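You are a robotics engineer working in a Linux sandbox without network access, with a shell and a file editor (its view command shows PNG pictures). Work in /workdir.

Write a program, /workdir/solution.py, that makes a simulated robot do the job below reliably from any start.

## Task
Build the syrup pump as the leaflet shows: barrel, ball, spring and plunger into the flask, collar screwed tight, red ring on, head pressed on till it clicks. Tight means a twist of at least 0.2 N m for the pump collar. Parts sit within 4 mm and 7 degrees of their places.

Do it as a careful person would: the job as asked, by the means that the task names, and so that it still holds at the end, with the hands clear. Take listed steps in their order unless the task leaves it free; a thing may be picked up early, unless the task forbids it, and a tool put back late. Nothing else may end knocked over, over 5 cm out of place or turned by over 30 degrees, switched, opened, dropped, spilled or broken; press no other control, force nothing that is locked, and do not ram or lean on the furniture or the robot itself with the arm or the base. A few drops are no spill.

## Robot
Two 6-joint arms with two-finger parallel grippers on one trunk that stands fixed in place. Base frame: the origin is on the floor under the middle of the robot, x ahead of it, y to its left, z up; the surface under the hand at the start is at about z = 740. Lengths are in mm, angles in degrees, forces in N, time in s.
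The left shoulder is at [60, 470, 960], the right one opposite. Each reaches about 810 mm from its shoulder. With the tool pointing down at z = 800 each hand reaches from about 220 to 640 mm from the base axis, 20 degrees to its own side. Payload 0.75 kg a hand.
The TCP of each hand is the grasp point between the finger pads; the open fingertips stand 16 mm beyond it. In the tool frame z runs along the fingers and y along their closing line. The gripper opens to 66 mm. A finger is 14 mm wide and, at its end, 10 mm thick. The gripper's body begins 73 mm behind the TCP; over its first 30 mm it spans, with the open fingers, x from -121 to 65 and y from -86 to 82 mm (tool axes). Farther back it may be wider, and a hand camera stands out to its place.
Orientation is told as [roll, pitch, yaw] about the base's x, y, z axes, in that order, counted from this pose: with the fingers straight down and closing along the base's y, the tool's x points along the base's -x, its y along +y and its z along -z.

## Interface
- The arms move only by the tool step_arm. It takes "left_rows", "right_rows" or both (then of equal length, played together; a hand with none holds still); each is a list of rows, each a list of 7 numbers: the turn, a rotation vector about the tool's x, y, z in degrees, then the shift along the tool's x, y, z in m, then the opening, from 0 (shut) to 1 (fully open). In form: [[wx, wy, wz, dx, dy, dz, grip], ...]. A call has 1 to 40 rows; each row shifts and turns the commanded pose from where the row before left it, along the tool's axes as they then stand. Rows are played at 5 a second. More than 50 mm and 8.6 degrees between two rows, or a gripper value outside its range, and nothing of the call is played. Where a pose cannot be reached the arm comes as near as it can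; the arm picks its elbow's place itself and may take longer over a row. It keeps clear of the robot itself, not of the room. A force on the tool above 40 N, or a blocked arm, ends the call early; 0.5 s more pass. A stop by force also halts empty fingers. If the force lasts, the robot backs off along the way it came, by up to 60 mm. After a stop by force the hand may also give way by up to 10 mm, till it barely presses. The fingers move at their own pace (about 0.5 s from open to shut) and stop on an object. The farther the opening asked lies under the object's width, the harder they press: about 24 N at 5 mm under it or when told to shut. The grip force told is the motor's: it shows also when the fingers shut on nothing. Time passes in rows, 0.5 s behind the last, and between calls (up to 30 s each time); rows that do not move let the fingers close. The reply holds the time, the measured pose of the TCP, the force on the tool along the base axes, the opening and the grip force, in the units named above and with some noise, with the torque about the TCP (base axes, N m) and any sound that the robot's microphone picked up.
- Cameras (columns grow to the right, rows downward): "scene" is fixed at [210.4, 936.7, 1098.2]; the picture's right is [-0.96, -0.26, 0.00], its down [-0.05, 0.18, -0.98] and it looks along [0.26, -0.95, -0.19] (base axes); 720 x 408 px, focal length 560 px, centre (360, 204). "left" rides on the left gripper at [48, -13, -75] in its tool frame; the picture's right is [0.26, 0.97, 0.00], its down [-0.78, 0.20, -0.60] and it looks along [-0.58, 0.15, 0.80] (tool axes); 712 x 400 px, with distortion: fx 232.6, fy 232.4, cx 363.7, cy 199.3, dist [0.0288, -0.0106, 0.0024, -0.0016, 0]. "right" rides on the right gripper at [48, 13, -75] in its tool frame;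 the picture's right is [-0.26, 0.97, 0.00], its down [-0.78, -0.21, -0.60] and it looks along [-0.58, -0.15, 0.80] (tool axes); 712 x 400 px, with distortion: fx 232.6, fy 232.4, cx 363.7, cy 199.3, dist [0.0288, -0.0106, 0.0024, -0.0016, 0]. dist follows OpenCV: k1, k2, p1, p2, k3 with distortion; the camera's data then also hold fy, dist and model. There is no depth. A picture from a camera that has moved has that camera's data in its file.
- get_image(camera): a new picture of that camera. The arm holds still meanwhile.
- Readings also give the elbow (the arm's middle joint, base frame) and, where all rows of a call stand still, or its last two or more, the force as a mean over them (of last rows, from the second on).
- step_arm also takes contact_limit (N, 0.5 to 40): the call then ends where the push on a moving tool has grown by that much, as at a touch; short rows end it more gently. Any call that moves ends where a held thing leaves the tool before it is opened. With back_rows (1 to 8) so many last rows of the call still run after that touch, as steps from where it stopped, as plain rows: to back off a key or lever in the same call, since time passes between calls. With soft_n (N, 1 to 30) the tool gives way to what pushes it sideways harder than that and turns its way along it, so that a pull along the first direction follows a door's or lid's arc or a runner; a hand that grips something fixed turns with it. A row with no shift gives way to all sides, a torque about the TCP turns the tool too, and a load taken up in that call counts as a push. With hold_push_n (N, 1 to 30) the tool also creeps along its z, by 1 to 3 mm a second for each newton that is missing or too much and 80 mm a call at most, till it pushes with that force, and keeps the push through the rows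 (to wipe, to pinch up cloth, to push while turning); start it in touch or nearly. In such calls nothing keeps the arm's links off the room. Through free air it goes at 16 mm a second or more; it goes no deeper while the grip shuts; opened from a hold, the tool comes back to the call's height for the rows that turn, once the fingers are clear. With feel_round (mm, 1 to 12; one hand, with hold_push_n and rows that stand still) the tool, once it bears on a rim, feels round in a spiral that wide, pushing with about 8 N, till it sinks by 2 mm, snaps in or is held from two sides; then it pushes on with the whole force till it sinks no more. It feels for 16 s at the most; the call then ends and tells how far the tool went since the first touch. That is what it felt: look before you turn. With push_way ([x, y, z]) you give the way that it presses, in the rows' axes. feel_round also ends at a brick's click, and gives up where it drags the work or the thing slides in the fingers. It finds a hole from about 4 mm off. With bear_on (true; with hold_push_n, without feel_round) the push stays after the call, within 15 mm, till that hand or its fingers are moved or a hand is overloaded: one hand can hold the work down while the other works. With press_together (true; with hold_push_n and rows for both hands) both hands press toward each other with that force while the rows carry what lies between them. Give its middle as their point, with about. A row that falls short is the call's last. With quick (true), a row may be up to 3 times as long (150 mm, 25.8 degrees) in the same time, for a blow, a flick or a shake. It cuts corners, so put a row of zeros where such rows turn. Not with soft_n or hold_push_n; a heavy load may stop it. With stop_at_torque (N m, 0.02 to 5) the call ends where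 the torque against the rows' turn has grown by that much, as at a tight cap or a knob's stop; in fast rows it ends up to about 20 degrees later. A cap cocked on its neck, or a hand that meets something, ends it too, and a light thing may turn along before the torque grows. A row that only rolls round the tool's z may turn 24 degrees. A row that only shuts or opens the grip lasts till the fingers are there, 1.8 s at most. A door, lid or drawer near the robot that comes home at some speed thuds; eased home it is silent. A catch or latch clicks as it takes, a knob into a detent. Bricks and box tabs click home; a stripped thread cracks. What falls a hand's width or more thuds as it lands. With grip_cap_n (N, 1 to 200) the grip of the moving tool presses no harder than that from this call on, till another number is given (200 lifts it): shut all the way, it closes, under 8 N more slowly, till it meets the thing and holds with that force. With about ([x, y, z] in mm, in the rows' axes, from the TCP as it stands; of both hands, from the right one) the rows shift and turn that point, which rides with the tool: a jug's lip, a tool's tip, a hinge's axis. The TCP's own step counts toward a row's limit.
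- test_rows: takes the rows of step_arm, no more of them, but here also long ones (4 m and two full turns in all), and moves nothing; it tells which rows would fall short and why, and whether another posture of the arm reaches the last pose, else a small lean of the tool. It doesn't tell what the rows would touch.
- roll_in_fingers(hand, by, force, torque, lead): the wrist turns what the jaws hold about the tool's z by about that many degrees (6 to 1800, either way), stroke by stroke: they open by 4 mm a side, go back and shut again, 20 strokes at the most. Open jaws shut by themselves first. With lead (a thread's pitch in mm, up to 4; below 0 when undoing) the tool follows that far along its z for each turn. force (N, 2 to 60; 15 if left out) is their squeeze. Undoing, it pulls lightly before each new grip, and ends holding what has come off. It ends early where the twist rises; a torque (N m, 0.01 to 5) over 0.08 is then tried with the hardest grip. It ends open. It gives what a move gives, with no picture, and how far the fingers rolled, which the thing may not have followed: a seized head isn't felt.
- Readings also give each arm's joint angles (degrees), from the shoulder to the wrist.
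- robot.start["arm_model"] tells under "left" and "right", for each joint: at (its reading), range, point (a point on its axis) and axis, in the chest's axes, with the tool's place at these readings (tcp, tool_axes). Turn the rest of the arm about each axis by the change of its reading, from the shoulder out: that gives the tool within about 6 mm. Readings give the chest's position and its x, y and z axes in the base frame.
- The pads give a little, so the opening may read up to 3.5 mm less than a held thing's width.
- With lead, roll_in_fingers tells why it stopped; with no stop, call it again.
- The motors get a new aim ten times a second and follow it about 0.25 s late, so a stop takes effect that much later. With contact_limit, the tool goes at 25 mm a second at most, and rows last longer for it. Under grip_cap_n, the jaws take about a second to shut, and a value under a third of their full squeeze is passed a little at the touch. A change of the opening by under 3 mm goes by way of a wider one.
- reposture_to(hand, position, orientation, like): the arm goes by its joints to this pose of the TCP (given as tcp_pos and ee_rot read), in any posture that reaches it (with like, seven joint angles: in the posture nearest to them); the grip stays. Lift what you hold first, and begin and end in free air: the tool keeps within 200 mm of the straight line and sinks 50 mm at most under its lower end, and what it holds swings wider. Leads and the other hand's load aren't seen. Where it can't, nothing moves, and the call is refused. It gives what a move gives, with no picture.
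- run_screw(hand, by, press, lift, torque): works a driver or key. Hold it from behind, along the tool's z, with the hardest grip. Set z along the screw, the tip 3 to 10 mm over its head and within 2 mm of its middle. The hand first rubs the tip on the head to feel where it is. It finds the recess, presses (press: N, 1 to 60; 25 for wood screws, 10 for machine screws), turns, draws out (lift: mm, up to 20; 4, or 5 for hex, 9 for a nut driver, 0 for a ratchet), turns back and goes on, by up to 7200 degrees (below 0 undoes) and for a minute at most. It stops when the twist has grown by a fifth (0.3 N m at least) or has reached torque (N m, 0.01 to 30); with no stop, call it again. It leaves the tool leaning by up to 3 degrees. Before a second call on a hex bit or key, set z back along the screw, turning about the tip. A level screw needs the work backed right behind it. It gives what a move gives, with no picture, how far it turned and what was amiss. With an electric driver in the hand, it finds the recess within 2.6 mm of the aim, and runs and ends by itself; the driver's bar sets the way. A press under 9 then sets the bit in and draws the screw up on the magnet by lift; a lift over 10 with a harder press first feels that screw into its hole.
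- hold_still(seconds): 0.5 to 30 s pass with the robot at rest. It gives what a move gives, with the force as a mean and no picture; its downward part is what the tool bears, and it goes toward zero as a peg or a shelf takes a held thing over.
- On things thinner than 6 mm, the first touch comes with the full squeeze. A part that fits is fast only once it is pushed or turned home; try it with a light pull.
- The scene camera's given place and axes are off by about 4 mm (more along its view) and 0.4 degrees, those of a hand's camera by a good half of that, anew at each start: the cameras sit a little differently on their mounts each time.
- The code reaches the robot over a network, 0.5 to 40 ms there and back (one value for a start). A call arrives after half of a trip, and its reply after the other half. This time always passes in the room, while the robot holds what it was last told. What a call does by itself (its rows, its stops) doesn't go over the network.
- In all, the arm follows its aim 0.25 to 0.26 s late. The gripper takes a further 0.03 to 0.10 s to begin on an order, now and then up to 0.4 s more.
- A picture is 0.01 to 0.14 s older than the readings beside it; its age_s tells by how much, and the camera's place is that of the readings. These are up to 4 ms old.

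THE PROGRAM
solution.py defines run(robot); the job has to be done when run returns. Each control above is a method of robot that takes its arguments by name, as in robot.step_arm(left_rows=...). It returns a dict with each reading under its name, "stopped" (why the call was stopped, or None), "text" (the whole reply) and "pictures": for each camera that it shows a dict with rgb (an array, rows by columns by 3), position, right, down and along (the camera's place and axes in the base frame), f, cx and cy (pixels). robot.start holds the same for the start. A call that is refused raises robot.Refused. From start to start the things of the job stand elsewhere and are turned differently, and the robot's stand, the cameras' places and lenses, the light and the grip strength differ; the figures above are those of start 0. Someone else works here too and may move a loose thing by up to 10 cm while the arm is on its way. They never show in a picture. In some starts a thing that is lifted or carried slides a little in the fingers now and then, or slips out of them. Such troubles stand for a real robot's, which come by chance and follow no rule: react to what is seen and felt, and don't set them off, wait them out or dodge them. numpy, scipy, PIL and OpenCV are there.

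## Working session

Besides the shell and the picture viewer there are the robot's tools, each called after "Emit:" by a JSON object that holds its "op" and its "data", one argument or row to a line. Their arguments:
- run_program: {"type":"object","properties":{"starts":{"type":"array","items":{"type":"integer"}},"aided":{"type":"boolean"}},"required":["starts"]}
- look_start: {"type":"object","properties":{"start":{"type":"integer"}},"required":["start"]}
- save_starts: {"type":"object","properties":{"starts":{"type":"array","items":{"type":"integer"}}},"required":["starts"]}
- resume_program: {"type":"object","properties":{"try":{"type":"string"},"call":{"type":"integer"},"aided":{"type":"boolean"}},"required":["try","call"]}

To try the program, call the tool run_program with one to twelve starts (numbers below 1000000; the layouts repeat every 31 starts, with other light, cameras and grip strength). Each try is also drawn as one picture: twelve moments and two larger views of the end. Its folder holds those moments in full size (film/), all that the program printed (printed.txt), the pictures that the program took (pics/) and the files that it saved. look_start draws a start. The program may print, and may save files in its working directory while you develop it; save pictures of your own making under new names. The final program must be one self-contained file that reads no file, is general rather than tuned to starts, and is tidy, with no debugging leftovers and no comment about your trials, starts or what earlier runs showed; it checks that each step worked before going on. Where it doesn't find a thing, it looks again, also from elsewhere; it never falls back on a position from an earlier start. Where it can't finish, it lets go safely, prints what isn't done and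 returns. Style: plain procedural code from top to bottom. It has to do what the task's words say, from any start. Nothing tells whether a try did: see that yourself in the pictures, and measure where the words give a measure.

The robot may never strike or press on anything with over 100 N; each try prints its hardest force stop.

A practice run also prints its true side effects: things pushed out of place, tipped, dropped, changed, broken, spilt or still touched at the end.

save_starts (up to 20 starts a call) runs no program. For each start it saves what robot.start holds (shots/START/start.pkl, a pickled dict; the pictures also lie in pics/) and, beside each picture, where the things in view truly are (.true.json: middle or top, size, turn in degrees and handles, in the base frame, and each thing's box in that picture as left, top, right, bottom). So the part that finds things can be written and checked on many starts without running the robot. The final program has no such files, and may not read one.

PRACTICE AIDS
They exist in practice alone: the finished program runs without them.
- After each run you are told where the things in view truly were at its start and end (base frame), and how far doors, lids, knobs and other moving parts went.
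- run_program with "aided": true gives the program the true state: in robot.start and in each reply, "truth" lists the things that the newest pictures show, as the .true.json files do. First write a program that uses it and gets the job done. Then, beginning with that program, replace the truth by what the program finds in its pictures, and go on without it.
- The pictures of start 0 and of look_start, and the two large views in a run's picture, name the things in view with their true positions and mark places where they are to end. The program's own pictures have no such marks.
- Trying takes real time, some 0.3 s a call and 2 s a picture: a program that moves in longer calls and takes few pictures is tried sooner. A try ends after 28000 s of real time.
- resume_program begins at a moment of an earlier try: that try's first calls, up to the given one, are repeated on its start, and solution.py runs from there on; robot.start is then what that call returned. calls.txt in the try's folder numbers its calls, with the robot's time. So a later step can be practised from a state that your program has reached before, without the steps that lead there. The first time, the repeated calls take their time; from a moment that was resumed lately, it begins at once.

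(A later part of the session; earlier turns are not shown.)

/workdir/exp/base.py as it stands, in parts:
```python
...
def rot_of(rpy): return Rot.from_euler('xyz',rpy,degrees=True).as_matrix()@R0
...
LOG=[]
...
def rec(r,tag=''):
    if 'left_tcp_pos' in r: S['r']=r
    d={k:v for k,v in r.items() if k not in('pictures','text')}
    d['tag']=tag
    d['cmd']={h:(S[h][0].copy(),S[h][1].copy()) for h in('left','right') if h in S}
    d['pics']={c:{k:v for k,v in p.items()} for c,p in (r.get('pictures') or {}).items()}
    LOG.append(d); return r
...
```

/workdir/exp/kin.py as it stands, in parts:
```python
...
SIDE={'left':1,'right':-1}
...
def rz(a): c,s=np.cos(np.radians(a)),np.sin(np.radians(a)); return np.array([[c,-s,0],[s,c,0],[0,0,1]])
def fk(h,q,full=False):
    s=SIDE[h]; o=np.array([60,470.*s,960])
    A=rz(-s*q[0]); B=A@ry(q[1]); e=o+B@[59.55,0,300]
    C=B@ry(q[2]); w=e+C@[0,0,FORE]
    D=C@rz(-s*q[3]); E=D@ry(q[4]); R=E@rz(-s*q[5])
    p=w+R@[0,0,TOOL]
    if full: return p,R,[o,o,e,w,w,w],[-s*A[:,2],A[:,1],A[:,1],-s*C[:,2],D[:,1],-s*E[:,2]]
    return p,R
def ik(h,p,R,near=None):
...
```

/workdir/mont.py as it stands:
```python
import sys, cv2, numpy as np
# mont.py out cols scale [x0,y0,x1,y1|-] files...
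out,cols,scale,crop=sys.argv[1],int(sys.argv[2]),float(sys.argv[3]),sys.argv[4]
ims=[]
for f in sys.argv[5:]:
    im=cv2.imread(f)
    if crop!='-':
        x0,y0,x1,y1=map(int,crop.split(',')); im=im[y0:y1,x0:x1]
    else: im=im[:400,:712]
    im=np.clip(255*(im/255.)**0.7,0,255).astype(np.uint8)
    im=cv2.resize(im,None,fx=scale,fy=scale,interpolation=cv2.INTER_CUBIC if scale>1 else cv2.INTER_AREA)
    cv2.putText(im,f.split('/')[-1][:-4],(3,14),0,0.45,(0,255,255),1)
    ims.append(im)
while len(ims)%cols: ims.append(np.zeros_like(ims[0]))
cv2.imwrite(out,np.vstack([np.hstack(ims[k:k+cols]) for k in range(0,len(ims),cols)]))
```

Emit:
{"op": "run_program", "data": {
  "starts": [8,15],
  "aided": true
}}

```text
start 8: the program ran to its end; ended at 374 s after 434 calls; force stops 0; side effects: none; picture: runs/005_start8/film.png
truly, at the start (base frame, mm): syrup flask middle [431.0, 259.0, 815.0], turned -9.0 degrees; pump barrel middle [487.0, -133.0, 760.0], turned -99.0 degrees; valve ball middle [384.0, -48.0, 754.0], turned 76.0 degrees; pump spring middle [354.0, -83.0, 763.0], turned -168.0 degrees; pump plunger middle [530.0, -30.0, 785.0], turned -90.0 degrees; portion ring middle [431.0, 96.0, 754.0], turned -7.0 degrees; pump collar middle [362.0, -208.0, 750.0], turned -60.0 degrees; pump head middle [553.0, 74.0, 762.0], turned 90.0 degrees; pump parts board middle [425.0, -35.0, 766.0], turned -90.0 degrees
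truly, at the end (base frame, mm): syrup flask middle [431.0, 259.0, 815.0], turned -9.0 degrees; pump barrel middle [487.0, -133.0, 760.0], turned -99.0 degrees; valve ball middle [384.0, -48.0, 754.0], turned 76.0 degrees; pump spring middle [354.0, -83.0, 763.0], turned -168.0 degrees; pump plunger middle [530.0, -30.0, 785.0], turned -90.0 degrees; portion ring middle [431.0, 96.0, 754.0], turned -7.0 degrees; pump collar middle [362.0, -208.0, 750.0], turned -60.0 degrees; pump head middle [553.0, 74.0, 762.0], turned 90.0 degrees; pump leaflet middle [712.0, 247.0, 873.0], turned -88.0 degrees; pump parts board middle [425.0, -35.0, 766.0], turned -90.0 degrees
.6] None
 right t 221.7 cmd [ 369.8  -74.7 1027.4] err [-2.2 -2.9 -8.9] [-0.8  1.   0.2] F [-4.4, -5.4, -2.0] T [0.01, 0.05, 0.08] w 0.1 q [52.8, 23.3, 0.0, 65.9, -2.2, 83.5, -19.9] None
 right t 226.7 cmd [440.5   6.9 883.7] err [ -1.5  -5.6 -12.6] [-1.3  1.   0.4] F [-4.9, -8.4, 0.7] T [0.0, 0.03, 0.06] w 0.1 q [54.9, 48.5, 0.0, 51.4, -12.3, 67.6, 101.5] None
 right t 229.4 cmd [ 397.3  -24.  1008.2] err [ -0.4   1.8 -22.2] [-1.6  1.1  0.1] F [5.8, 7.7, 1.8] T [0.03, -0.04, -0.06] w 0.1 q [49.1, 33.8, 0.0, 56.0, 11.4, 77.8, 84.6] None
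 right t 234.7 cmd [ 379.6 -221.5  977.2] err [-3.5  0.6 -7.8] [-0.5  1.1 -0.2] F [-4.9, -1.3, -0.4] T [0.02, 0.01, -0.06] w 0.1 q [16.8, 16.0, 0.0, 100.0, 47.8, 82.5, -79.7] None
 right t 238.3 cmd [ 331.3 -170.5 1038.6] err [-1.5 -2.7 -8.8] [-0.7  0.7  0.2] F [-3.5, -3.2, -1.1] T [0.04, 0.0, 0.06] w 0.1 q [40.0, 2.0, 0.0, 95.3, 16.3, 74.4, 25.0] None
 right t 242.3 cmd [303.2 -34.7 880. ] err [-1.5 -4.4 -9.7] [-0.8  0.7 -0.5] F [-1.8, -6.0, 1.0] T [-0.02, 0.06, -0.07] w 0.1 q [64.5, 30.8, 0.0, 82.9, -10.7, 62.8, -2.2] None
 right t 245.4 cmd [376.3 -98.7 993.8] err [ -0.   -0.1 -16.2] [-1.5  1.2  0.1] F [5.0, 4.9, 0.8] T [-0.08, 0.01, -0.06] w 0.1 q [40.9, 18.8, 0.0, 83.8, 23.4, 68.0, -15.4] None
 right t 248.0 cmd [377.9 -58.  943.8] err [ -1.7  -4.1 -10. ] [-0.7  0.8  0.3] F [-4.3, -4.2, -0.4] T [0.03, -0.03, 0.05] w 0.1 q [51.0, 29.1, 0.0, 72.8, 3.3, 71.0, 44.5] None
 right t 251.5 cmd [343.7 -77.2 896.1] err [ -0.9  -2.9 -15.6] [-1.5  1.1 -0.7] F [3.4, 5.2, -0.9] T [-0.03, 0.01, -0.02] w 0.1 q [65.3, 23.0, 0.0, 99.9, -39.0, 48.3, 23.7] None
 right t 256.6 cmd [339.8  44.5 957.1] err [  0.   -4.5 -12.9] [-1.4  0.7 -0. ] F [-1.4, -6.8, -0.4] T [-0.02, 0.05, 0.0] w 0.1 q [70.5, 33.9, 0.0, 68.9, -32.5, 59.9, 123.5] None
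 right t 261.6 cmd [ 312.  -123.3  876.9] err [-5.8 -2.3 -7.4] [-0.7  0.8 -0.4] F [-3.1, -3.0, 1.1] T [0.04, 0.03, -0.1] w 0.1 q [46.1, 10.9, 0.0, 121.6, 41.0, 27.9, -64.0] None
 right t 266.3 cmd [ 331.5 -109.6  905. ] err [-2.6 -5.4 -8.4] [-1.   0.8 -0.1] F [-2.6, -4.8, -0.1] T [0.04, -0.01, 0.07] w 0.1 q [58.3, 20.3, 0.0, 95.2, -13.8, 61.5, 80.2] None
 right t 268.8 cmd [343.6 -75.2 881. ] err [-0.8 -3.8 -3.2] [-0.7  0.7 -0.6] F [0.7, 1.2, 1.7] T [-0.04, 0.03, 0.03] w 0.1 q [61.1, 19.3, 0.0, 105.6, -30.8, 35.1, 84.4] None
 right t 273.0 cmd [ 417.1  -39.5 1034.2] err [ -3.7  -1.5 -10.7] [-1.2  0.8  0.5] F [-2.9, -5.9, -2.4] T [-0.04, -0.04, 0.07] w 0.1 q [57.1, 25.1, 0.0, 66.3, -20.1, 67.8, 132.7] None

start 15: the program ran to its end; ended at 386 s after 434 calls; force stops 0; side effects: none; picture: runs/005_start15/film.png
truly, at the start (base frame, mm): syrup flask middle [382.0, 230.0, 815.0], turned 87.0 degrees; pump barrel middle [535.0, 44.0, 760.0], turned -137.0 degrees; valve ball middle [396.0, 53.0, 754.0], turned 51.0 degrees; pump spring middle [349.0, -133.0, 763.0], turned -109.0 degrees; pump plunger middle [530.0, -30.0, 785.0], turned -90.0 degrees; portion ring middle [477.0, 172.0, 746.0], turned -158.0 degrees; pump collar middle [482.0, -137.0, 758.0], turned -16.0 degrees; pump head middle [619.0, -51.0, 754.0], turned -108.0 degrees; pump parts board middle [425.0, -35.0, 766.0], turned -90.0 degrees
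truly, at the end (base frame, mm): syrup flask middle [382.0, 230.0, 815.0], turned 87.0 degrees; pump barrel middle [535.0, 44.0, 760.0], turned -137.0 degrees; valve ball middle [396.0, 53.0, 754.0], turned 51.0 degrees; pump spring middle [349.0, -133.0, 763.0], turned -109.0 degrees; pump plunger middle [530.0, -30.0, 785.0], turned -90.0 degrees; portion ring middle [477.0, 172.0, 746.0], turned -158.0 degrees; pump collar middle [482.0, -137.0, 758.0], turned -16.0 degrees; pump head middle [619.0, -51.0, 754.0], turned -108.0 degrees; pump leaflet middle [714.0, 247.0, 873.0], turned -91.0 degrees; pump parts board middle [425.0, -35.0, 766.0], turned -90.0 degrees
 25.0] None
 right t 233.5 cmd [377.9 -58.  943.8] err [-1.7 -6.  -8.6] [-0.8  1.   0. ] F [-4.2, -5.5, -1.0] T [0.04, 0.01, 0.05] w 0.1 q [50.8, 28.8, 0.0, 72.9, 3.4, 71.4, 44.6] None
 right t 237.2 cmd [343.7 -77.2 896.1] err [  0.3  -3.6 -14.9] [-1.6  0.9 -0.7] F [2.4, 5.3, -1.6] T [-0.04, 0.06, -0.02] w 0.1 q [65.2, 22.9, 0.0, 100.0, -39.2, 48.4, 23.7] None
 right t 240.3 cmd [ 372.5 -126.9 1014.7] err [-3.  -1.6 -8.1] [-0.9  0.3  0.5] F [-4.2, -6.2, -2.9] T [-0.01, 0.01, 0.08] w 0.1 q [54.8, 31.6, 0.0, 57.0, -16.9, 105.9, 17.5] None
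 right t 243.8 cmd [ 312.  -123.3  876.9] err [-2.1 -1.3 -4.2] [-0.8  0.3  0.4] F [0.6, 1.0, 1.3] T [0.01, 0.06, 0.0] w 0.1 q [45.8, 11.0, 0.0, 120.6, 39.8, 28.8, -63.8] None
 right t 248.6 cmd [ 331.5 -109.6  905. ] err [-0.2 -6.2 -7.7] [-1.2  0.3 -0.1] F [-2.3, -4.4, 0.0] T [0.03, -0.05, 0.12] w 0.1 q [58.2, 20.3, 0.0, 95.1, -14.3, 61.5, 80.3] None
 right t 251.1 cmd [343.6 -75.2 881. ] err [ 2.5 -3.1 -4.9] [-0.8  0.5 -0.8] F [0.1, 0.2, 2.3] T [-0.03, 0.02, 0.06] w 0.1 q [60.9, 19.8, 0.0, 105.2, -31.1, 35.0, 84.5] None
 right t 255.2 cmd [ 417.1  -39.5 1034.2] err [ -4.5  -1.5 -11.2] [-1.3  0.4  0.8] F [-4.8, -6.2, -2.0] T [0.02, -0.09, 0.09] w 0.1 q [57.3, 24.9, 0.0, 66.9, -20.5, 67.4, 132.7] None
 right t 260.8 cmd [ 400.1 -141.1  964.9] err [-6.  -2.7 -8.3] [-1.   1.1 -0. ] F [-4.4, -2.1, 0.0] T [0.04, -0.03, -0.09] w 0.1 q [31.4, 15.2, 0.0, 96.6, 36.9, 60.2, -47.8] None
 right t 263.7 cmd [ 367.1 -110.7  953.7] err [ 0.2 -2.4 -2.9] [-0.   0.5 -0.3] F [1.1, 0.5, 2.6] T [0.03, 0.0, 0.05] w 0.1 q [60.2, 9.6, 0.0, 108.2, -42.8, 41.2, 15.3] None
 right t 269.9 cmd [ 320.2  -40.7 1014.2] err [ -1.7   0.6 -16.7] [-1.9  0.7  0.5] F [3.3, 5.9, -0.3] T [-0.09, 0.02, 0.05] w 0.1 q [62.4, 16.2, 0.0, 82.8, -9.8, 62.6, 142.4] None
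 right t 276.0 cmd [ 474.4 -103.1  966.6] err [-1.3 -3.9 -9.3] [-0.6  0.8 -0.7] F [-3.1, -3.2, -0.4] T [-0.01, 0.06, -0.12] w 0.1 q [43.3, 44.2, 0.0, 41.5, -5.5, 94.7, -29.5] None
 right t 278.5 cmd [ 327.6 -182.  1008.3] err [-1.3 -0.3 -9. ] [-1.6  0.7 -0. ] F [3.4, 3.6, 1.3] T [-0.04, 0.01, -0.02] w 0.1 q [38.9, 0.2, 0.0, 103.8, 17.9, 66.2, -32.9] None
 right t 282.3 cmd [360.2 -86.1 970.9] err [-1.  -6.7 -8.8] [-1.1  0.7 -0.3] F [-3.3, -4.9, -0.8] T [0.05, -0.02, 0.04] w 0.1 q [53.2, 16.0, 0.0, 88.9, -4.5, 60.3, 62.4] None
 right t 284.6 cmd [ 362.4   -1.9 1030.1] err [ -4.6  -3.7 -12.8] [-1.5  0.6 -0.6] F [-4.4, -4.8, -1.9] T [-0.07, 0.05, -0.06] w 0.1 q [54.1, 23.3, 0.0, 69.3, 9.9, 64.5, 39.4] None
```

```bash
cd /workdir && head -6 runs/005_start8/printed.txt | cut -c1-220; cat > tmp/t.py <<'E'
exec(open('exp/base.py').read()); exec(open('exp/kin.py').read())
np.set_printoptions(precision=2,suppress=True,linewidth=200)
import matplotlib; matplotlib.use('Agg'); import matplotlib.pyplot as plt
fig,ax=plt.subplots(4,6,figsize=(15,9))
for a,run in enumerate(['005_start8','005_start15']):
  L=pickle.load(open(f'runs/{run}/log.pkl','rb'))
  print([ (d['tag'],d['left_tcp_pos'],d['left_ee_rot']) for d in L[:4]])
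  for b,h in enumerate(('left','right')):
    for j in range(6):
      D=[d for d in L if d['tag']==f'j{j}' and 'left_tcp_pos' in d]
      D=D[:21] if h=='left' else D[21:]
      qc=np.array([ik(h,*d['cmd'][h]) for d in D]); qm=np.array([ik(h,d[h+'_tcp_pos'],rot_of(d[h+'_ee_rot'])) for d in D])
      ax[a*2+b,j].plot(qc[:,j]-qc[-1,j],qm[:,j]-qc[:,j],'.-'); ax[a*2+b,j].grid(); ax[a*2+b,j].set_title(f'{h} j{j}')
plt.tight_layout(); plt.savefig('tmp/a.png',dpi=80)
E
python3 tmp/t.py; ls runs/005_start8/pics/*.png | sed -n '4,30p' | tr '\n' ' '; python3 mont.py tmp/b.png 3 0.66 - $(ls runs/005_start8/pics/*left.png | sed -n '2,10p')
```

```text
zero left t 1.1 cmd [ 298.   191.5 1083.6] err [-0.2 -0.3  0. ] [-0.1  0.1  0. ] F [0.0, -0.7, 0.0] T [-0.04, -0.04, 0.01] w 66.0 q [49.4, 2.3, 0.0, 82.7, 0.2, 96.1, 49.3] None
zero right t 2.3 cmd [ 336.4 -104.  1001.3] err [0.1 0.3 0. ] [ 0.1  0.  -0. ] F [0.9, 2.2, 0.4] T [-0.05, -0.03, -0.02] w 66.0 q [53.0, 21.1, 0.0, 72.3, -0.1, 87.8, 52.6] None
repo left t 3.6 cmd [ 330.  380. 1020.] err [ 0.5 -1.3 -5.5] [ 0.3  1.3 -0. ] F [3.9, -2.5, 0.5] T [-0.02, 0.01, 0.04] w 66.0 q [18.5, -12.3, 0.0, 112.2, 0.2, 81.5, 18.4] None
repo right t 5.1 cmd [ 330. -380. 1020.] err [ 0.   1.7 -5.2] [-0.4  1.  -0.2] F [3.7, 1.9, 0.9] T [0.0, 0.02, -0.08] w 66.0 q [18.7, -12.4, 0.0, 112.3, 0.0, 81.3, 18.8] None
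 left t 9.9 cmd [515.  216.5 985.5] err [ -3.4  -1.2 -10.1] [0.9 1.5 0.2] F [-8.1, 3.4, -1.5] T [0.04, 0.01, 0.03] w 0.0 q [23.4, 43.5, 0.0, 41.1, 16.3, 104.6, -19.2] None
 left t 14.2 cmd [328.5 -42.8 913.9] err [ -3.5   4.8 -12.6] [ 1.1  0.9 -0.5] F [-1.6, 6.7, 0.7] T [-0.01, 0.0, -0.05] w 0.0 q [70.2, 37.0, 0.0, 69.7, -26.7, 59.7, 89.6] None
runs/005_start8/pics/009_left.png runs/005_start8/pics/013_left.png runs/005_start8/pics/017_left.png runs/005_start8/pics/020_left.png runs/005_start8/pics/024_left.png runs/005_start8/pics/027_left.png runs/005_start8/pics/031_left.png runs/005_start8/pics/035_left.png runs/005_start8/pics/038_left.png runs/005_start8/pics/042_left.png runs/005_start8/pics/045_left.png runs/005_start8/pics/049_left.png runs/005_start8/pics/052_left.png runs/005_start8/pics/056_left.png runs/005_start8/pics/060_left.png runs/005_start8/pics/063_left.png runs/005_start8/pics/067_left.png runs/005_start8/pics/070_left.png runs/005_start8/pics/074_left.png runs/005_start8/pics/077_left.png runs/005_start8/pics/081_left.png runs/005_start8/pics/084_left.png runs/005_start8/pics/088_left.png runs/005_start8/pics/091_left.png runs/005_start8/pics/094_left.png runs/005_start8/pics/102_left.png runs/005_start8/pics/110_left.png Traceback (most recent call last):
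  File "/workdir/tmp/t.py", line 3, in <module>
    import matplotlib; matplotlib.use('Agg'); import matplotlib.pyplot as plt
    ^^^^^^^^^^^^^^^^^
ModuleNotFoundError: No module named 'matplotlib'
```

View /workdir/tmp/b.png

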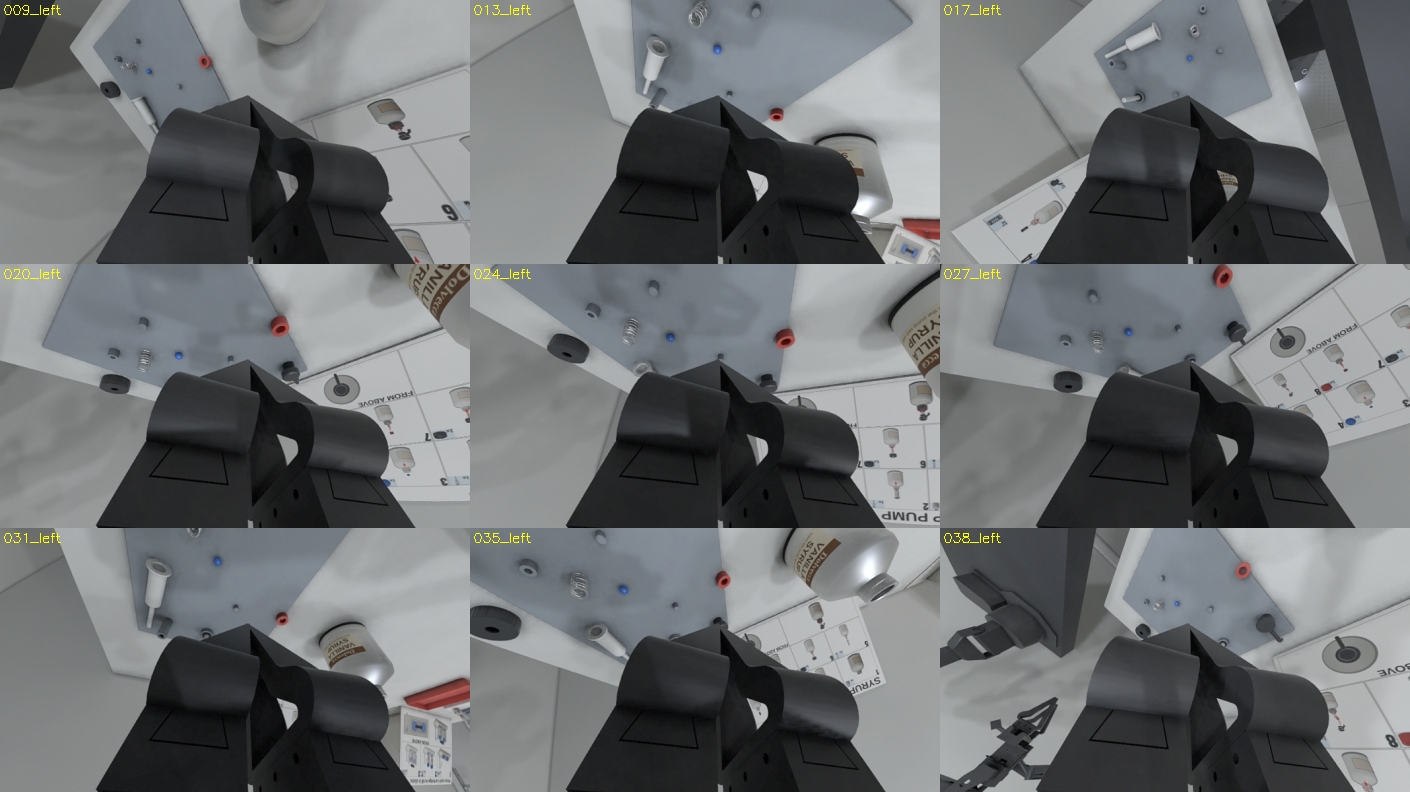

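```bash
cd /workdir && cat > tmp/t.py <<'E'
exec(open('exp/base.py').read()); exec(open('exp/kin.py').read())
np.set_printoptions(precision=2,suppress=True,linewidth=200,formatter={'float':lambda x:f'{x:5.2f}'})
for a,run in enumerate(['005_start8','005_start15']):
  L=pickle.load(open(f'runs/{run}/log.pkl','rb'))
  for b,h in enumerate(('left','right')[:2-a]):
    for j in range(6):
      D=[d for d in L if d['tag']==f'j{j}' and 'left_tcp_pos' in d]
      D=D[:21] if h=='left' else D[21:]
      qc=np.array([ik(h,*d['cmd'][h]) for d in D]); qm=np.array([ik(h,d[h+'_tcp_pos'],rot_of(d[h+'_ee_rot'])) for d in D])
      if j==0 and a+b==0: print('cmd   ',qc[:,j]-qc[-1,j])
      print(h[0],j,'  ',qm[:,j]-qc[:,j])
E
python3 tmp/t.py; pip list 2>/dev/null | head -40; which gcc g++ cc
```

```text
cmd    [ 0.50  1.00  1.50  2.00  2.50  3.00  2.50  2.00  1.50  1.00  0.50  0.00 -0.50 -1.00 -1.50 -2.00 -2.50 -3.00 -2.00 -1.00  0.00]
l 0    [-0.34 -0.43 -0.23 -0.34 -0.46 -0.38  0.11  0.23  0.20  0.33  0.36  0.18  0.35  0.13  0.39  0.40  0.37  0.36 -0.22 -0.17 -0.10]
l 1    [ 1.28  0.75  0.55  0.11  0.06  0.67  1.18  1.64  2.13  2.50  2.51  2.28  2.08  2.34  2.26  2.04  2.29  2.05  1.04  0.62  0.40]
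l 2    [ 0.10  0.34  0.10 -0.14  0.08 -0.25  0.28  0.82  0.34  0.45  0.82  0.44  0.84  0.89  0.41  0.40  0.74  0.51  0.13  0.52  0.41]
l 3    [-0.28 -0.20 -0.38 -0.54 -0.34 -0.40  0.10  0.13  0.09  0.09  0.14  0.07  0.03  0.09  0.02  0.13  0.23  0.18 -0.34 -0.23 -0.33]
l 4    [ 0.33 -0.35 -0.07  0.01 -0.13  0.13  0.35 -0.23  0.43  0.18  0.34 -0.19  0.33 -0.18 -0.07 -0.13  0.14  0.52  0.06 -0.35 -0.41]
l 5    [-0.50 -0.40 -0.58 -0.78 -0.38 -0.69 -0.09  0.23 -0.07  0.11 -0.07  0.18 -0.01  0.20  0.08 -0.00  0.24  0.02 -0.58 -0.45 -0.57]
r 0    [-0.31 -0.28 -0.24 -0.15 -0.35 -0.32  0.15  0.23  0.18  0.31  0.25  0.24  0.36  0.14  0.36  0.25  0.30  0.19 -0.26 -0.30 -0.24]
r 1    [ 0.89  0.37  0.29  0.14  0.00  0.08  0.72  1.27  1.71  2.07  1.82  1.89  2.21  1.71  1.51  2.05  1.99  1.94  0.92  0.53  0.67]
r 2    [ 0.54  0.13 -0.07  0.43  0.18  0.13  0.48  1.06  1.13  0.98  0.68  0.73  0.87  0.87  1.36  1.32  1.83  1.18  0.69  1.09  0.72]
r 3    [ 0.09 -0.29 -0.21 -0.11  0.01 -0.29  0.15  0.50  0.21  0.08  0.45  0.32  0.18  0.02  0.52  0.39  0.13  0.09 -0.16 -0.27 -0.26]
r 4    [-0.19 -0.60 -0.69 -0.29 -0.74 -0.42  0.16  0.16  0.07 -0.09 -0.03 -0.12 -0.08 -0.07 -0.10 -0.08  0.01 -0.06 -0.94 -0.87 -0.90]
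r 5    [-0.09 -0.18 -0.09 -0.28  0.14 -0.28  0.31  0.61  0.38  0.91  0.58  0.59  0.32  0.69  0.51  0.78  0.60  0.93 -0.11 -0.20 -0.39]
l 0    [-0.51 -0.26 -0.41 -0.42 -0.19 -0.42  0.24  0.31  0.22  0.32  0.08  0.38  0.09  0.35  0.23  0.20  0.09  0.20 -0.43 -0.57 -0.31]
l 1    [ 0.54  0.05  0.17  0.14  0.16  0.32  1.11  1.47  1.83  1.66  2.07  2.24  2.19  1.83  1.87  2.24  1.99  2.19  1.24  0.21  0.11]
l 2    [ 0.66 -0.02  0.02  0.37  0.24 -0.08 -0.04  0.68  1.06  0.96  0.94  1.04  0.51  0.83  1.10  1.21  0.98  0.81  0.55  0.20  0.58]
l 3    [-0.53 -0.33 -0.16 -0.59 -0.31 -0.16  0.27 -0.02 -0.12  0.03  0.29  0.18 -0.01 -0.00 -0.04  0.24  0.11  0.01 -0.38 -0.48 -0.30]
l 4    [-0.11 -0.24 -0.21 -0.65 -0.82 -0.08  0.08 -0.34  0.22 -0.16 -0.16  0.08  0.16  0.19  0.20 -0.06 -0.18  0.19 -0.60 -0.54 -1.04]
l 5    [-0.47 -0.42 -0.56 -0.45 -0.24 -0.43  0.04  0.47  0.35  0.06  0.25  0.06  0.56  0.23  0.14  0.33  0.28 -0.05 -0.22 -0.52 -0.43]which: no gcc in (/usr/local/sbin:/usr/local/bin:/usr/sbin:/usr/bin:/sbin:/bin)
which: no g++ in (/usr/local/sbin:/usr/local/bin:/usr/sbin:/usr/bin:/sbin:/bin)
which: no cc in (/usr/local/sbin:/usr/local/bin:/usr/sbin:/usr/bin:/sbin:/bin)
```

```bash
cd /workdir && cat > exp/cam.py <<'E'
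def cam_pose(c):
    R=np.array([c['right'],c['down'],c['along']],float).T
    U,_,V=np.linalg.svd(R)
    return np.array(c['position'],float),U@V
def project(c,pose,P):
    X=(np.asarray(P,float)-pose[0])@pose[1]
    z=np.maximum(X[...,2],1e-3); x,y=X[...,0]/z,X[...,1]/z
    if 'dist' in c:
        k1,k2,p1,p2,_=c['dist']; r2=x*x+y*y; rr=np.minimum(r2,4.2); g=1+k1*rr+k2*rr*rr
        x,y=x*g+2*p1*x*y+p2*(r2+2*x*x),y*g+p1*(r2+2*y*y)+2*p2*x*y
    return np.stack([c['f']*x+c['cx'],c.get('fy',c['f'])*y+c['cy']],-1)
def rays(c,uv):
    uv=np.asarray(uv,float); a=(uv[...,0]-c['cx'])/c['f']; b=(uv[...,1]-c['cy'])/c.get('fy',c['f']); x,y=a,b
    if 'dist' in c:
        k1,k2,p1,p2,_=c['dist']
        for _ in range(12):
            r2=x*x+y*y; rr=np.minimum(r2,4.2); g=1+k1*rr+k2*rr*rr
            x,y=(a-2*p1*x*y-p2*(r2+2*x*x))/g,(b-p1*(r2+2*y*y)-2*p2*x*y)/g
    return np.stack([x,y,np.ones_like(x)],-1)
def on_plane(c,pose,uv,z):
    d=rays(c,uv)@pose[1].T
    return pose[0]+d*((z-pose[0][2])/d[...,2])[...,None]
def samp(im,uv):
    uv=np.asarray(uv,np.float32); sh=uv.shape[:-1]; m=uv.reshape(-1,1,2) if uv.ndim<3 else uv.reshape(sh[0],-1,2)
    o=cv2.remap(im,m,None,cv2.INTER_LINEAR,borderMode=cv2.BORDER_REPLICATE)
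    return o.reshape(sh+im.shape[2:])
E
cat > tmp/fit1.py <<'E'
import sys
for f in('base','kin','cam'): exec(open(f'exp/{f}.py').read())
from scipy.optimize import least_squares
np.set_printoptions(precision=2,suppress=True,linewidth=200,formatter={'float':lambda x:f'{x:6.2f}'})
def pert(pose,x,piv):
    Q=Rot.from_rotvec(x[3:],degrees=True).as_matrix()
    return piv+Q@(pose[0]-piv)+x[:3],Q@pose[1]
def board_pts(b,cpos):
    C=np.array(b['centre'][:2]); A=rz(b['yaw'])[:2,:2]; P=[];T=[];N=[]
    for n,hn,ht in(((1,0),135,160),((-1,0),135,160),((0,1),160,135),((0,-1),160,135)):
        n=A@n; t=np.array([-n[1],n[0]]); z=740 if (cpos[:2]-C-n*hn)@n>0 else 748
        for s in np.arange(-ht+6,ht-5,6): P.append([*(C+n*hn+t*s),z]);T.append([*t,0]);N.append([*n,0])
    return np.array(P),np.array(T),np.array(N)
out={}
for run in sys.argv[1:]:
  L=pickle.load(open(f'runs/{run}/log.pkl','rb')); LOG[:]=L
  th={t['name'].split()[-1]:t for d in L for t in d.get('truth') or []}
  masks={}
  for h in('left','right'):
    st=np.array([d['pics'][h]['rgb'].mean(2) for d in L if d['tag']=='cal' and h in d['pics']])
    masks[h]=cv2.dilate((np.percentile(st,80,axis=0)<0.5*np.median(st[:,:100])).astype(np.uint8),np.ones((11,11)))>0
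  res=[];k=0
  for i,d in enumerate(L):
    if 'left_tcp_pos' in d: last=d; continue
    h=list(d['pics'])[0]; c=d['pics'][h]; pose=cam_pose(c); tcp=np.array(last[h+'_tcp_pos'])
    im=c['rgb'].astype(np.float32); g=cv2.GaussianBlur(np.log(im[...,0]+8),(0,0),0.7)
    blue=cv2.GaussianBlur(np.log(im[...,2]+8)-np.log(im[...,0]+8),(0,0),1.0)
    pts=[]
    for nm,m in(('ball',(im[...,2]>1.6*im[...,0]+10)),('ring',(im[...,0]>1.9*im[...,1]+10))):
        n,lab,st,ce=cv2.connectedComponentsWithStats(m.astype(np.uint8))
        u=project(c,pose,th[nm]['centre'])
        cand=[j for j in range(1,n) if st[j,4]>15 and np.linalg.norm(ce[j]-u)<45 and st[j,0]>0 and st[j,1]>0]
        if cand:
            j=min(cand,key=lambda j:np.linalg.norm(ce[j]-u)); hull=cv2.convexHull(cv2.findNonZero((lab==j).astype(np.uint8))); M=cv2.moments(hull)
            uv=np.array([M['m10'],M['m01']])/M['m00']
            if not masks[h][int(uv[1]),int(uv[0])]: pts.append((np.array(th[nm]['centre']),uv))
    x=np.zeros(6)
    if pts: x=least_squares(lambda x:np.r_[np.concatenate([project(c,pert(pose,x,tcp),P)-u for P,u in pts]),x[:3]/3,x[3:]/2],x).x
    for W in(20,12,6,4,3):
        ps=pert(pose,x,tcp); P,T,N=board_pts(th['board'],ps[0])
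        u=project(c,ps,P); t=project(c,ps,P+T)-u; t/=np.linalg.norm(t,axis=1)[:,None]+1e-9; n=np.c_[-t[:,1],t[:,0]]; n*=np.sign(((project(c,ps,P+N)-u)*n).sum(1))[:,None]
        s=np.arange(-W-2,W+2.1,.5); U=u[:,None]+n[:,None]*s[None,:,None]
        G=samp(g,U); B=samp(blue,U); D=(G[:,4:]-G[:,:-4]); j=D[:,1:-1].argmax(1)+1; r=np.arange(len(j))
        a,b_,cc=D[r,j-1],D[r,j],D[r,j+1]; off=s[j+2]+.25*(a-cc)/np.minimum(a-2*b_+cc,-1e-6)
        E=u+n*off[:,None]
        v=(b_>0.15)&(E[:,0]>3)&(E[:,0]<708)&(E[:,1]>3)&(E[:,1]<396)&((P-ps[0])@ps[1][:,2]>20)
        v&=samp(masks[h].astype(np.float32),E)<.1
        v&=samp(blue,E-4*n)-samp(blue,E+4*n)>0.05
        f=lambda x:np.r_[((project(c,pert(pose,x,tcp),P[v])-E[v])*n[v]).sum(1),np.concatenate([project(c,pert(pose,x,tcp),Q)-u for Q,u in pts]+[[]])*.5,x[:3]/100,x[3:]/50]
        o=least_squares(f,x,loss='cauchy',f_scale=max(.4,W/8)); x=o.x
    sd=np.sqrt(np.diag(np.linalg.inv(o.jac.T@o.jac)))*.3
    q=ik(h,tcp,rot_of(last[h+'_ee_rot']))
    res.append(dict(h=h,tag=d['tag'],x=x,sd=sd,q=q,qc=ik(h,*last['cmd'][h]),tcp=tcp,R=rot_of(last[h+'_ee_rot']),c={a:b for a,b in c.items() if a!='rgb'},P=P[v],E=E[v],n=n[v],pts=pts,res=o.fun[:v.sum()]))
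    if run==sys.argv[1] and (d['tag']!='cal' or h=='left'): print(h[0],d['tag'],x,'sd',sd[[0,2,3,4]],v.sum(),round(np.median(abs(o.fun)),2),q.round(0).astype(int))
  out[run]=res
pickle.dump(out,open('tmp/fit1.pkl','wb'))
E
python3 tmp/fit1.py 005_start8 005_start15
```

```text
l cal [  2.87   2.23   7.92   0.27   1.43   1.82] sd [  1.40   1.33   0.15   0.13] 77 0.06 [ 23  43  41  16 105 -19]
l cal [  4.32   2.13   2.99   0.26   1.00   2.74] sd [  0.29   0.17   0.18   0.09] 76 0.09 [ 70  37  70 -27  60  90]
l cal [  4.26   4.57   2.67   0.18   1.79   1.88] sd [  0.72   0.53   0.23   0.12] 97 0.06 [49 24 67 14 70 90]
l cal [  1.20   4.47   1.66  -0.42   0.92   2.96] sd [  0.35   0.65   0.15   0.12] 78 0.07 [ 61  19 108 -32  32  32]
l cal [  1.57   4.76   2.24  -0.46   0.82   2.93] sd [  0.62   0.52   0.19   0.07] 52 0.06 [ 67  27  94 -31  41  51]
l cal [  0.06   3.97   0.62  -0.73   0.60   2.96] sd [  0.43   0.55   0.18   0.12] 80 0.07 [ 68  25  89 -34  53  24]
l cal [  2.56   2.71   3.57  -0.01   0.76   2.41] sd [  0.69   0.18   0.29   0.11] 69 0.08 [ 65  48  38 -16  91  70]
l cal [  0.15   3.40   0.91  -0.73   0.08   2.88] sd [  0.56   0.57   0.25   0.09] 65 0.06 [ 71  36  69 -34  80  46]
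l cal [ -0.36   3.06   5.31   0.05   1.56   1.83] sd [  1.93   0.48   0.18   0.31] 98 0.07 [ 37  28  64  24  86 -31]
l cal [  4.73   4.55   3.07  -0.43   1.33   2.91] sd [  0.70   0.19   0.33   0.08] 62 0.07 [ 72  27  96 -58  25 110]
l cal [  5.70   4.41   3.28  -0.11   1.67   2.55] sd [  0.40   0.29   0.19   0.28] 42 0.08 [ 66  39  81 -40  27  97]
l cal [  4.25   3.38   1.94  -0.51   0.65   2.64] sd [  0.61   0.33   0.11   0.06] 75 0.07 [ 78  54  52 -46  65 103]
l cal [ -0.63   3.28   4.96  -0.67   2.17   1.95] sd [  0.57   0.18   0.07   0.09] 74 0.05 [ 40  34  89  41  34 -69]
l cal [  1.03   0.43   4.53   0.37   1.66   1.92] sd [  0.87   0.73   0.29   0.13] 68 0.08 [50 28 70 15 64 14]
l cal [  0.19   5.44   6.06  -0.58   2.09   1.39] sd [  0.83   0.39   0.06   0.09] 142 0.06 [ 14  16  86  45  90 -72]
l cal [  1.52   2.39   6.75  -0.32   1.77   1.83] sd [  1.50   1.84   0.20   0.18] 69 0.04 [ 21  22  78  27  84 -18]
l cal [ -0.97   4.96   0.82  -0.95   1.55   2.52] sd [  0.68   0.73   0.11   0.12] 101 0.08 [ 52  -5 118 -16  34  -1]
l cal [  1.29   3.30   2.51  -0.23   1.15   2.50] sd [  0.45   0.61   0.23   0.08] 47 0.06 [53 40 68  2 66 24]
l cal [-16.49   4.87  -0.38  -1.18  -1.71   2.64] sd [  2.06   0.50   0.09   0.17] 85 0.13 [ 75  29 104 -67  52  88]
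l cal [ -0.61   4.74   6.17  -0.94   2.06   1.59] sd [  0.86   0.39   0.06   0.10] 135 0.07 [ 13  12  96  43  76 -81]
l cal [  0.46   1.91   4.16   0.18   2.01   2.11] sd [  0.80   0.53   0.29   0.11] 55 0.09 [56 26 85 17 44  8]
l cal [  0.17   1.18   3.96   0.06   1.95   2.15] sd [  0.85   0.97   0.25   0.14] 56 0.1 [52 16 99 14 33  8]
l cal [  0.26   0.76   2.51   0.24   1.47   2.28] sd [  1.04   0.63   0.27   0.12] 88 0.09 [63 17 79 -3 58 30]
l cal [  1.33   4.49   0.36  -0.69   1.08   2.45] sd [  0.79   1.46   0.40   0.13] 62 0.06 [54 26 72 -4 73 36]
l step [  1.32   4.49   0.63  -0.65   1.09   2.23] sd [  0.77   1.68   0.46   0.11] 61 0.08 [50 40 52  0 90 20]
l j0 [  1.34   1.99   2.46  -0.11   1.02   2.27] sd [  0.58   1.07   0.35   0.11] 68 0.06 [53 40 52  0 90 20]
l j0 [  1.68   3.77   1.11  -0.43   1.05   2.24] sd [  0.67   1.55   0.43   0.11] 61 0.05 [51 40 52  0 90 20]
l j0 [  1.81   3.55  -0.16  -0.67   1.11   2.15] sd [  0.69   1.80   0.43   0.13] 65 0.06 [48 40 51  0 91 20]
l j0 [  1.80   3.49   1.02  -0.44   1.08   2.23] sd [  0.73   1.67   0.46   0.12] 60 0.08 [50 40 51  0 91 20]
l j1 [  1.80   3.92   0.38  -0.57   1.09   2.19] sd [  0.69   1.46   0.39   0.12] 60 0.06 [50 42 52  0 90 20]
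l j1 [  1.63   3.17   1.23  -0.38   1.07   2.21] sd [  0.67   1.53   0.42   0.12] 61 0.06 [50 41 52  0 90 20]
l j1 [  1.38   3.80   0.69  -0.51   1.10   2.27] sd [  0.75   1.80   0.49   0.13] 55 0.06 [50 37 52  0 90 20]
l j1 [  1.96   4.40   0.51  -0.66   1.11   2.20] sd [  0.71   1.70   0.46   0.12] 61 0.07 [50 39 52  0 90 20]
l j2 [  1.95   3.87   0.72  -0.60   1.06   2.16] sd [  0.84   1.69   0.43   0.12] 64 0.06 [50 39 54  0 90 20]
l j2 [  1.10   3.44   0.68  -0.44   0.99   2.26] sd [  0.75   1.66   0.45   0.13] 58 0.05 [50 39 52  0 90 20]
l j2 [  1.45   3.46   1.37  -0.39   1.14   2.20] sd [  0.68   1.66   0.48   0.12] 58 0.05 [50 39 49  0 90 20]
l j2 [  1.44   3.45   1.07  -0.43   1.08   2.22] sd [  0.66   1.63   0.45   0.11] 59 0.05 [50 39 52  0 90 20]
l j3 [  1.61   3.47   1.50  -0.34   1.17   2.16] sd [  0.65   1.54   0.44   0.11] 60 0.06 [50 39 52  3 90 20]
l j3 [  1.73   3.78   0.67  -0.53   1.14   2.21] sd [  0.70   1.64   0.45   0.12] 59 0.07 [50 40 51  0 91 20]
l j3 [  1.40   3.56   0.40  -0.61   1.01   2.27] sd [  0.65   1.61   0.42   0.11] 62 0.07 [50 39 51 -3 90 20]
l j3 [  1.55   3.58   0.68  -0.49   1.02   2.26] sd [  0.74   1.64   0.44   0.13] 59 0.06 [50 40 52  0 90 20]
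l j4 [  1.41   2.92   1.31  -0.29   1.00   2.19] sd [  0.84   1.62   0.42   0.13] 67 0.06 [50 39 52  0 93 20]
l j4 [  1.89   3.92   0.59  -0.55   1.09   2.23] sd [  0.68   1.65   0.45   0.11] 61 0.07 [50 40 52  0 90 20]
l j4 [  1.56   3.89   1.05  -0.42   1.05   2.25] sd [  0.64   1.52   0.44   0.11] 61 0.07 [50 40 52  0 88 20]
l j4 [  1.75   4.00   0.72  -0.56   1.10   2.23] sd [  0.66   1.59   0.44   0.11] 59 0.05 [50 40 52  0 90 20]
l j5 [  1.45   3.58   1.25  -0.44   0.97   2.30] sd [  0.73   1.57   0.43   0.13] 59 0.06 [50 40 51  0 90 23]
l j5 [  1.43   3.79   0.74  -0.50   0.98   2.28] sd [  0.71   1.62   0.44   0.12] 60 0.07 [50 40 52  0 90 21]
l j5 [  1.63   3.48   0.82  -0.45   1.17   2.17] sd [  0.69   1.63   0.44   0.11] 61 0.08 [50 40 52  0 90 17]
l j5 [  1.85   3.84   0.59  -0.52   1.09   2.16] sd [  0.68   1.63   0.44   0.11] 61 0.06 [50 40 52  0 90 20]
r step [  3.63  -4.23   1.63  -2.19  -0.12   2.54] sd [  0.73   0.43   0.37   0.12] 64 0.07 [50 40 52  0 90 21]
```

```bash
cd /workdir && cat > tmp/fit2.py <<'E'
import sys
for f in('base','kin','cam'): exec(open(f'exp/{f}.py').read())
from scipy.optimize import least_squares
np.set_printoptions(precision=2,suppress=True,linewidth=200,formatter={'float':lambda x:f'{x:6.2f}'})
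out=pickle.load(open('tmp/fit1.pkl','rb'))
def grav(h,q):
    p,R,O,A=fk(h,q,True)
    ms=[(0.8,(O[1]+O[2])/2,1),(0.7,O[2]*.45+O[3]*.55,2),(0.9,O[3]+R@[-10,0,90],5)]
    return np.array([sum(m*9.81*np.cross(c-O[j],[0,0,-1])@A[j]/1000 for m,c,k in ms if k>=j) for j in range(6)])
for run,res in out.items():
 for h in('left','right'):
  D=[r for r in res if r['h']==h and np.median(abs(r['res']))<.11 and abs(r['x'][:3]).max()<13 and (r['tag']=='cal' or r['tag']=='step')]
  for r in D:
    r['g']=grav(h,r['q']); p,R=fk(h,r['q']); cp=cam_pose(r['c']); r['rel']=(R.T@(cp[0]-p),R.T@cp[1]); r['sg']=np.sign(r['qc']-r['q']+[0,1.1,.55,0,-.1,0])
  for name,use in(('off+cam',[0,1,3]),('+flex',[0,1,2,3]),('+flex+intr',[0,1,2,3,4]),('+backlash',[0,1,2,3,4,5]),('+gain',[0,1,2,3,4,6]),('+base',[0,1,2,3,4,7])):
    sz=[6,6,4,4,4,6,6,5]; ix=np.cumsum([0]+sz); sig=np.r_[[3]*6,[2,2,2,.3,.3,.3],[1]*4,[1,1,.5,.3],[3,3,3,3],[.5]*6,[1]*6,[3,3,3,1,1]]
    act=np.concatenate([np.arange(ix[k],ix[k+1]) for k in use])
    def f(y,per=False):
        x=np.zeros(ix[-1]); x[act]=y; o=[]
        for r in D:
            q=r['q']+x[:6]+np.r_[0,x[12:16]*r['g'][1:5],0]+x[24:30]*r['sg']+x[30:36]*np.radians(r['q']-[50,30,70,0,70,0])
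            p,R=fk(h,q); Q=Rot.from_rotvec([*x[39:41],0],degrees=True).as_matrix(); o0=np.array([60,470*SIDE[h],960]); p=o0+Q@(p-o0)+x[36:39]; R=Q@R
            pose=(p+R@(r['rel'][0]+x[6:9]),R@Rot.from_rotvec(x[9:12],degrees=True).as_matrix()@r['rel'][1])
            c=dict(r['c']); c['f']+=x[20]; c['fy']+=x[21]; c['cx']+=x[22]; c['cy']+=x[23]
            P=(r['P']-[425,-35,0])@rz(x[18]).T+[425+x[16],-35+x[17],x[19]]
            o.append(((project(c,pose,P)-r['E'])*r['n']).sum(1))
        if per: return o
        return np.r_[np.concatenate(o),y/sig[act]*.3]
    o=least_squares(f,np.zeros(len(act)),loss='cauchy',f_scale=.5)
    print(run,h,name,len(D),'med',np.median(abs(o.fun)).round(3)); 
    if name in('+flex','+backlash','+base','+gain'):
      x=np.zeros(ix[-1]); x[act]=o.x
      print('    ',' | '.join(str(x[ix[k]:ix[k+1]]) for k in (use if name=='+flex' else use[-2:])))
E
time python3 tmp/fit2.py
```

```text
005_start8 left off+cam 23 med 0.249
005_start8 left +flex 23 med 0.232
     [ -0.69   0.33   0.18   0.82   0.93   2.15] | [ -1.24  -2.41  -3.07  -0.02  -0.14   0.18] | [ -0.02  -0.08  -0.01   0.00] | [ -0.17   0.01   0.40  -1.37]
005_start8 left +flex+intr 23 med 0.215
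005_start8 left +backlash 23 med 0.193
     [  0.20  -0.52  -0.79  -1.16] | [  0.01  -0.02  -0.02  -0.06  -0.01  -0.12]
005_start8 left +gain 23 med 0.21
     [  0.35  -0.49  -0.48  -0.82] | [  0.23  -0.26   0.12   0.03   0.04  -0.00]
005_start8 left +base 23 med 0.201
     [  0.60   0.00  -0.46  -1.01] | [  0.15   1.77   1.77  -0.42  -0.40]
005_start8 right off+cam 23 med 0.289
005_start8 right +flex 23 med 0.259
     [  0.28   0.09   0.79  -1.61   1.18  -1.82] | [ -0.93  -0.02   1.13  -0.08   0.10  -0.18] | [ -0.01  -0.14   0.12   0.11] | [ -4.39  -0.70  -0.12  -3.64]
005_start8 right +flex+intr 23 med 0.26
005_start8 right +backlash 23 med 0.209
     [  1.09   0.61  -0.12   1.27] | [  0.02  -0.03  -0.01  -0.03   0.00  -0.10]
005_start8 right +gain 23 med 0.209
     [  1.07   0.82  -0.32   1.11] | [ -0.01  -0.34  -0.16  -0.36  -0.05  -0.11]
005_start8 right +base 23 med 0.263
     [  0.61   0.19  -0.34   0.57] | [  4.51   2.34   2.81  -0.26   0.10]
005_start15 left off+cam 22 med 0.402
005_start15 left +flex 22 med 0.334
     [ -1.44   1.10  -0.66   3.70   0.76  -0.99] | [ -3.09   3.30  -0.92  -0.06   0.10  -0.03] | [ -0.09   0.02  -0.08  -0.21] | [  0.33  -5.87  -0.06  -1.93]
005_start15 left +flex+intr 22 med 0.329
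005_start15 left +backlash 22 med 0.281
     [ -1.39  -1.22   1.55  -1.52] | [  0.05  -0.01  -0.06  -0.17  -0.09  -0.13]
005_start15 left +gain 22 med 0.262
     [  0.11   0.96   0.92  -2.58] | [ -0.19  -0.59   0.37   0.36   0.56  -0.22]
005_start15 left +base 22 med 0.304
     [ -0.40  -0.93   0.29  -1.39] | [ -1.31   3.77   3.61  -0.74  -0.19]
005_start15 right off+cam 19 med 0.527
005_start15 right +flex 19 med 0.491
     [  0.14  -1.69   1.54  -0.91  -0.20  -1.47] | [  1.32  -0.81  -4.73  -0.20  -0.08   0.30] | [  0.12  -0.18   0.20   0.23] | [ -0.52  -5.79  -0.19   0.25]
005_start15 right +flex+intr 19 med 0.411
005_start15 right +backlash 19 med 0.356
     [  2.09   0.28   0.26   0.79] | [  0.05   0.00   0.06  -0.06  -0.01  -0.02]
005_start15 right +gain 19 med 0.316
     [ -0.76  -1.05  -0.14   0.10] | [ -0.99  -0.16  -0.48  -0.33  -0.14  -0.21]
005_start15 right +base 19 med 0.366
     [ -0.55  -0.73  -0.64  -0.58] | [ -0.44   0.07   1.54   1.26  -0.80]
real	0m52.761s
user	1m37.856s
sys	0m0.140s
```

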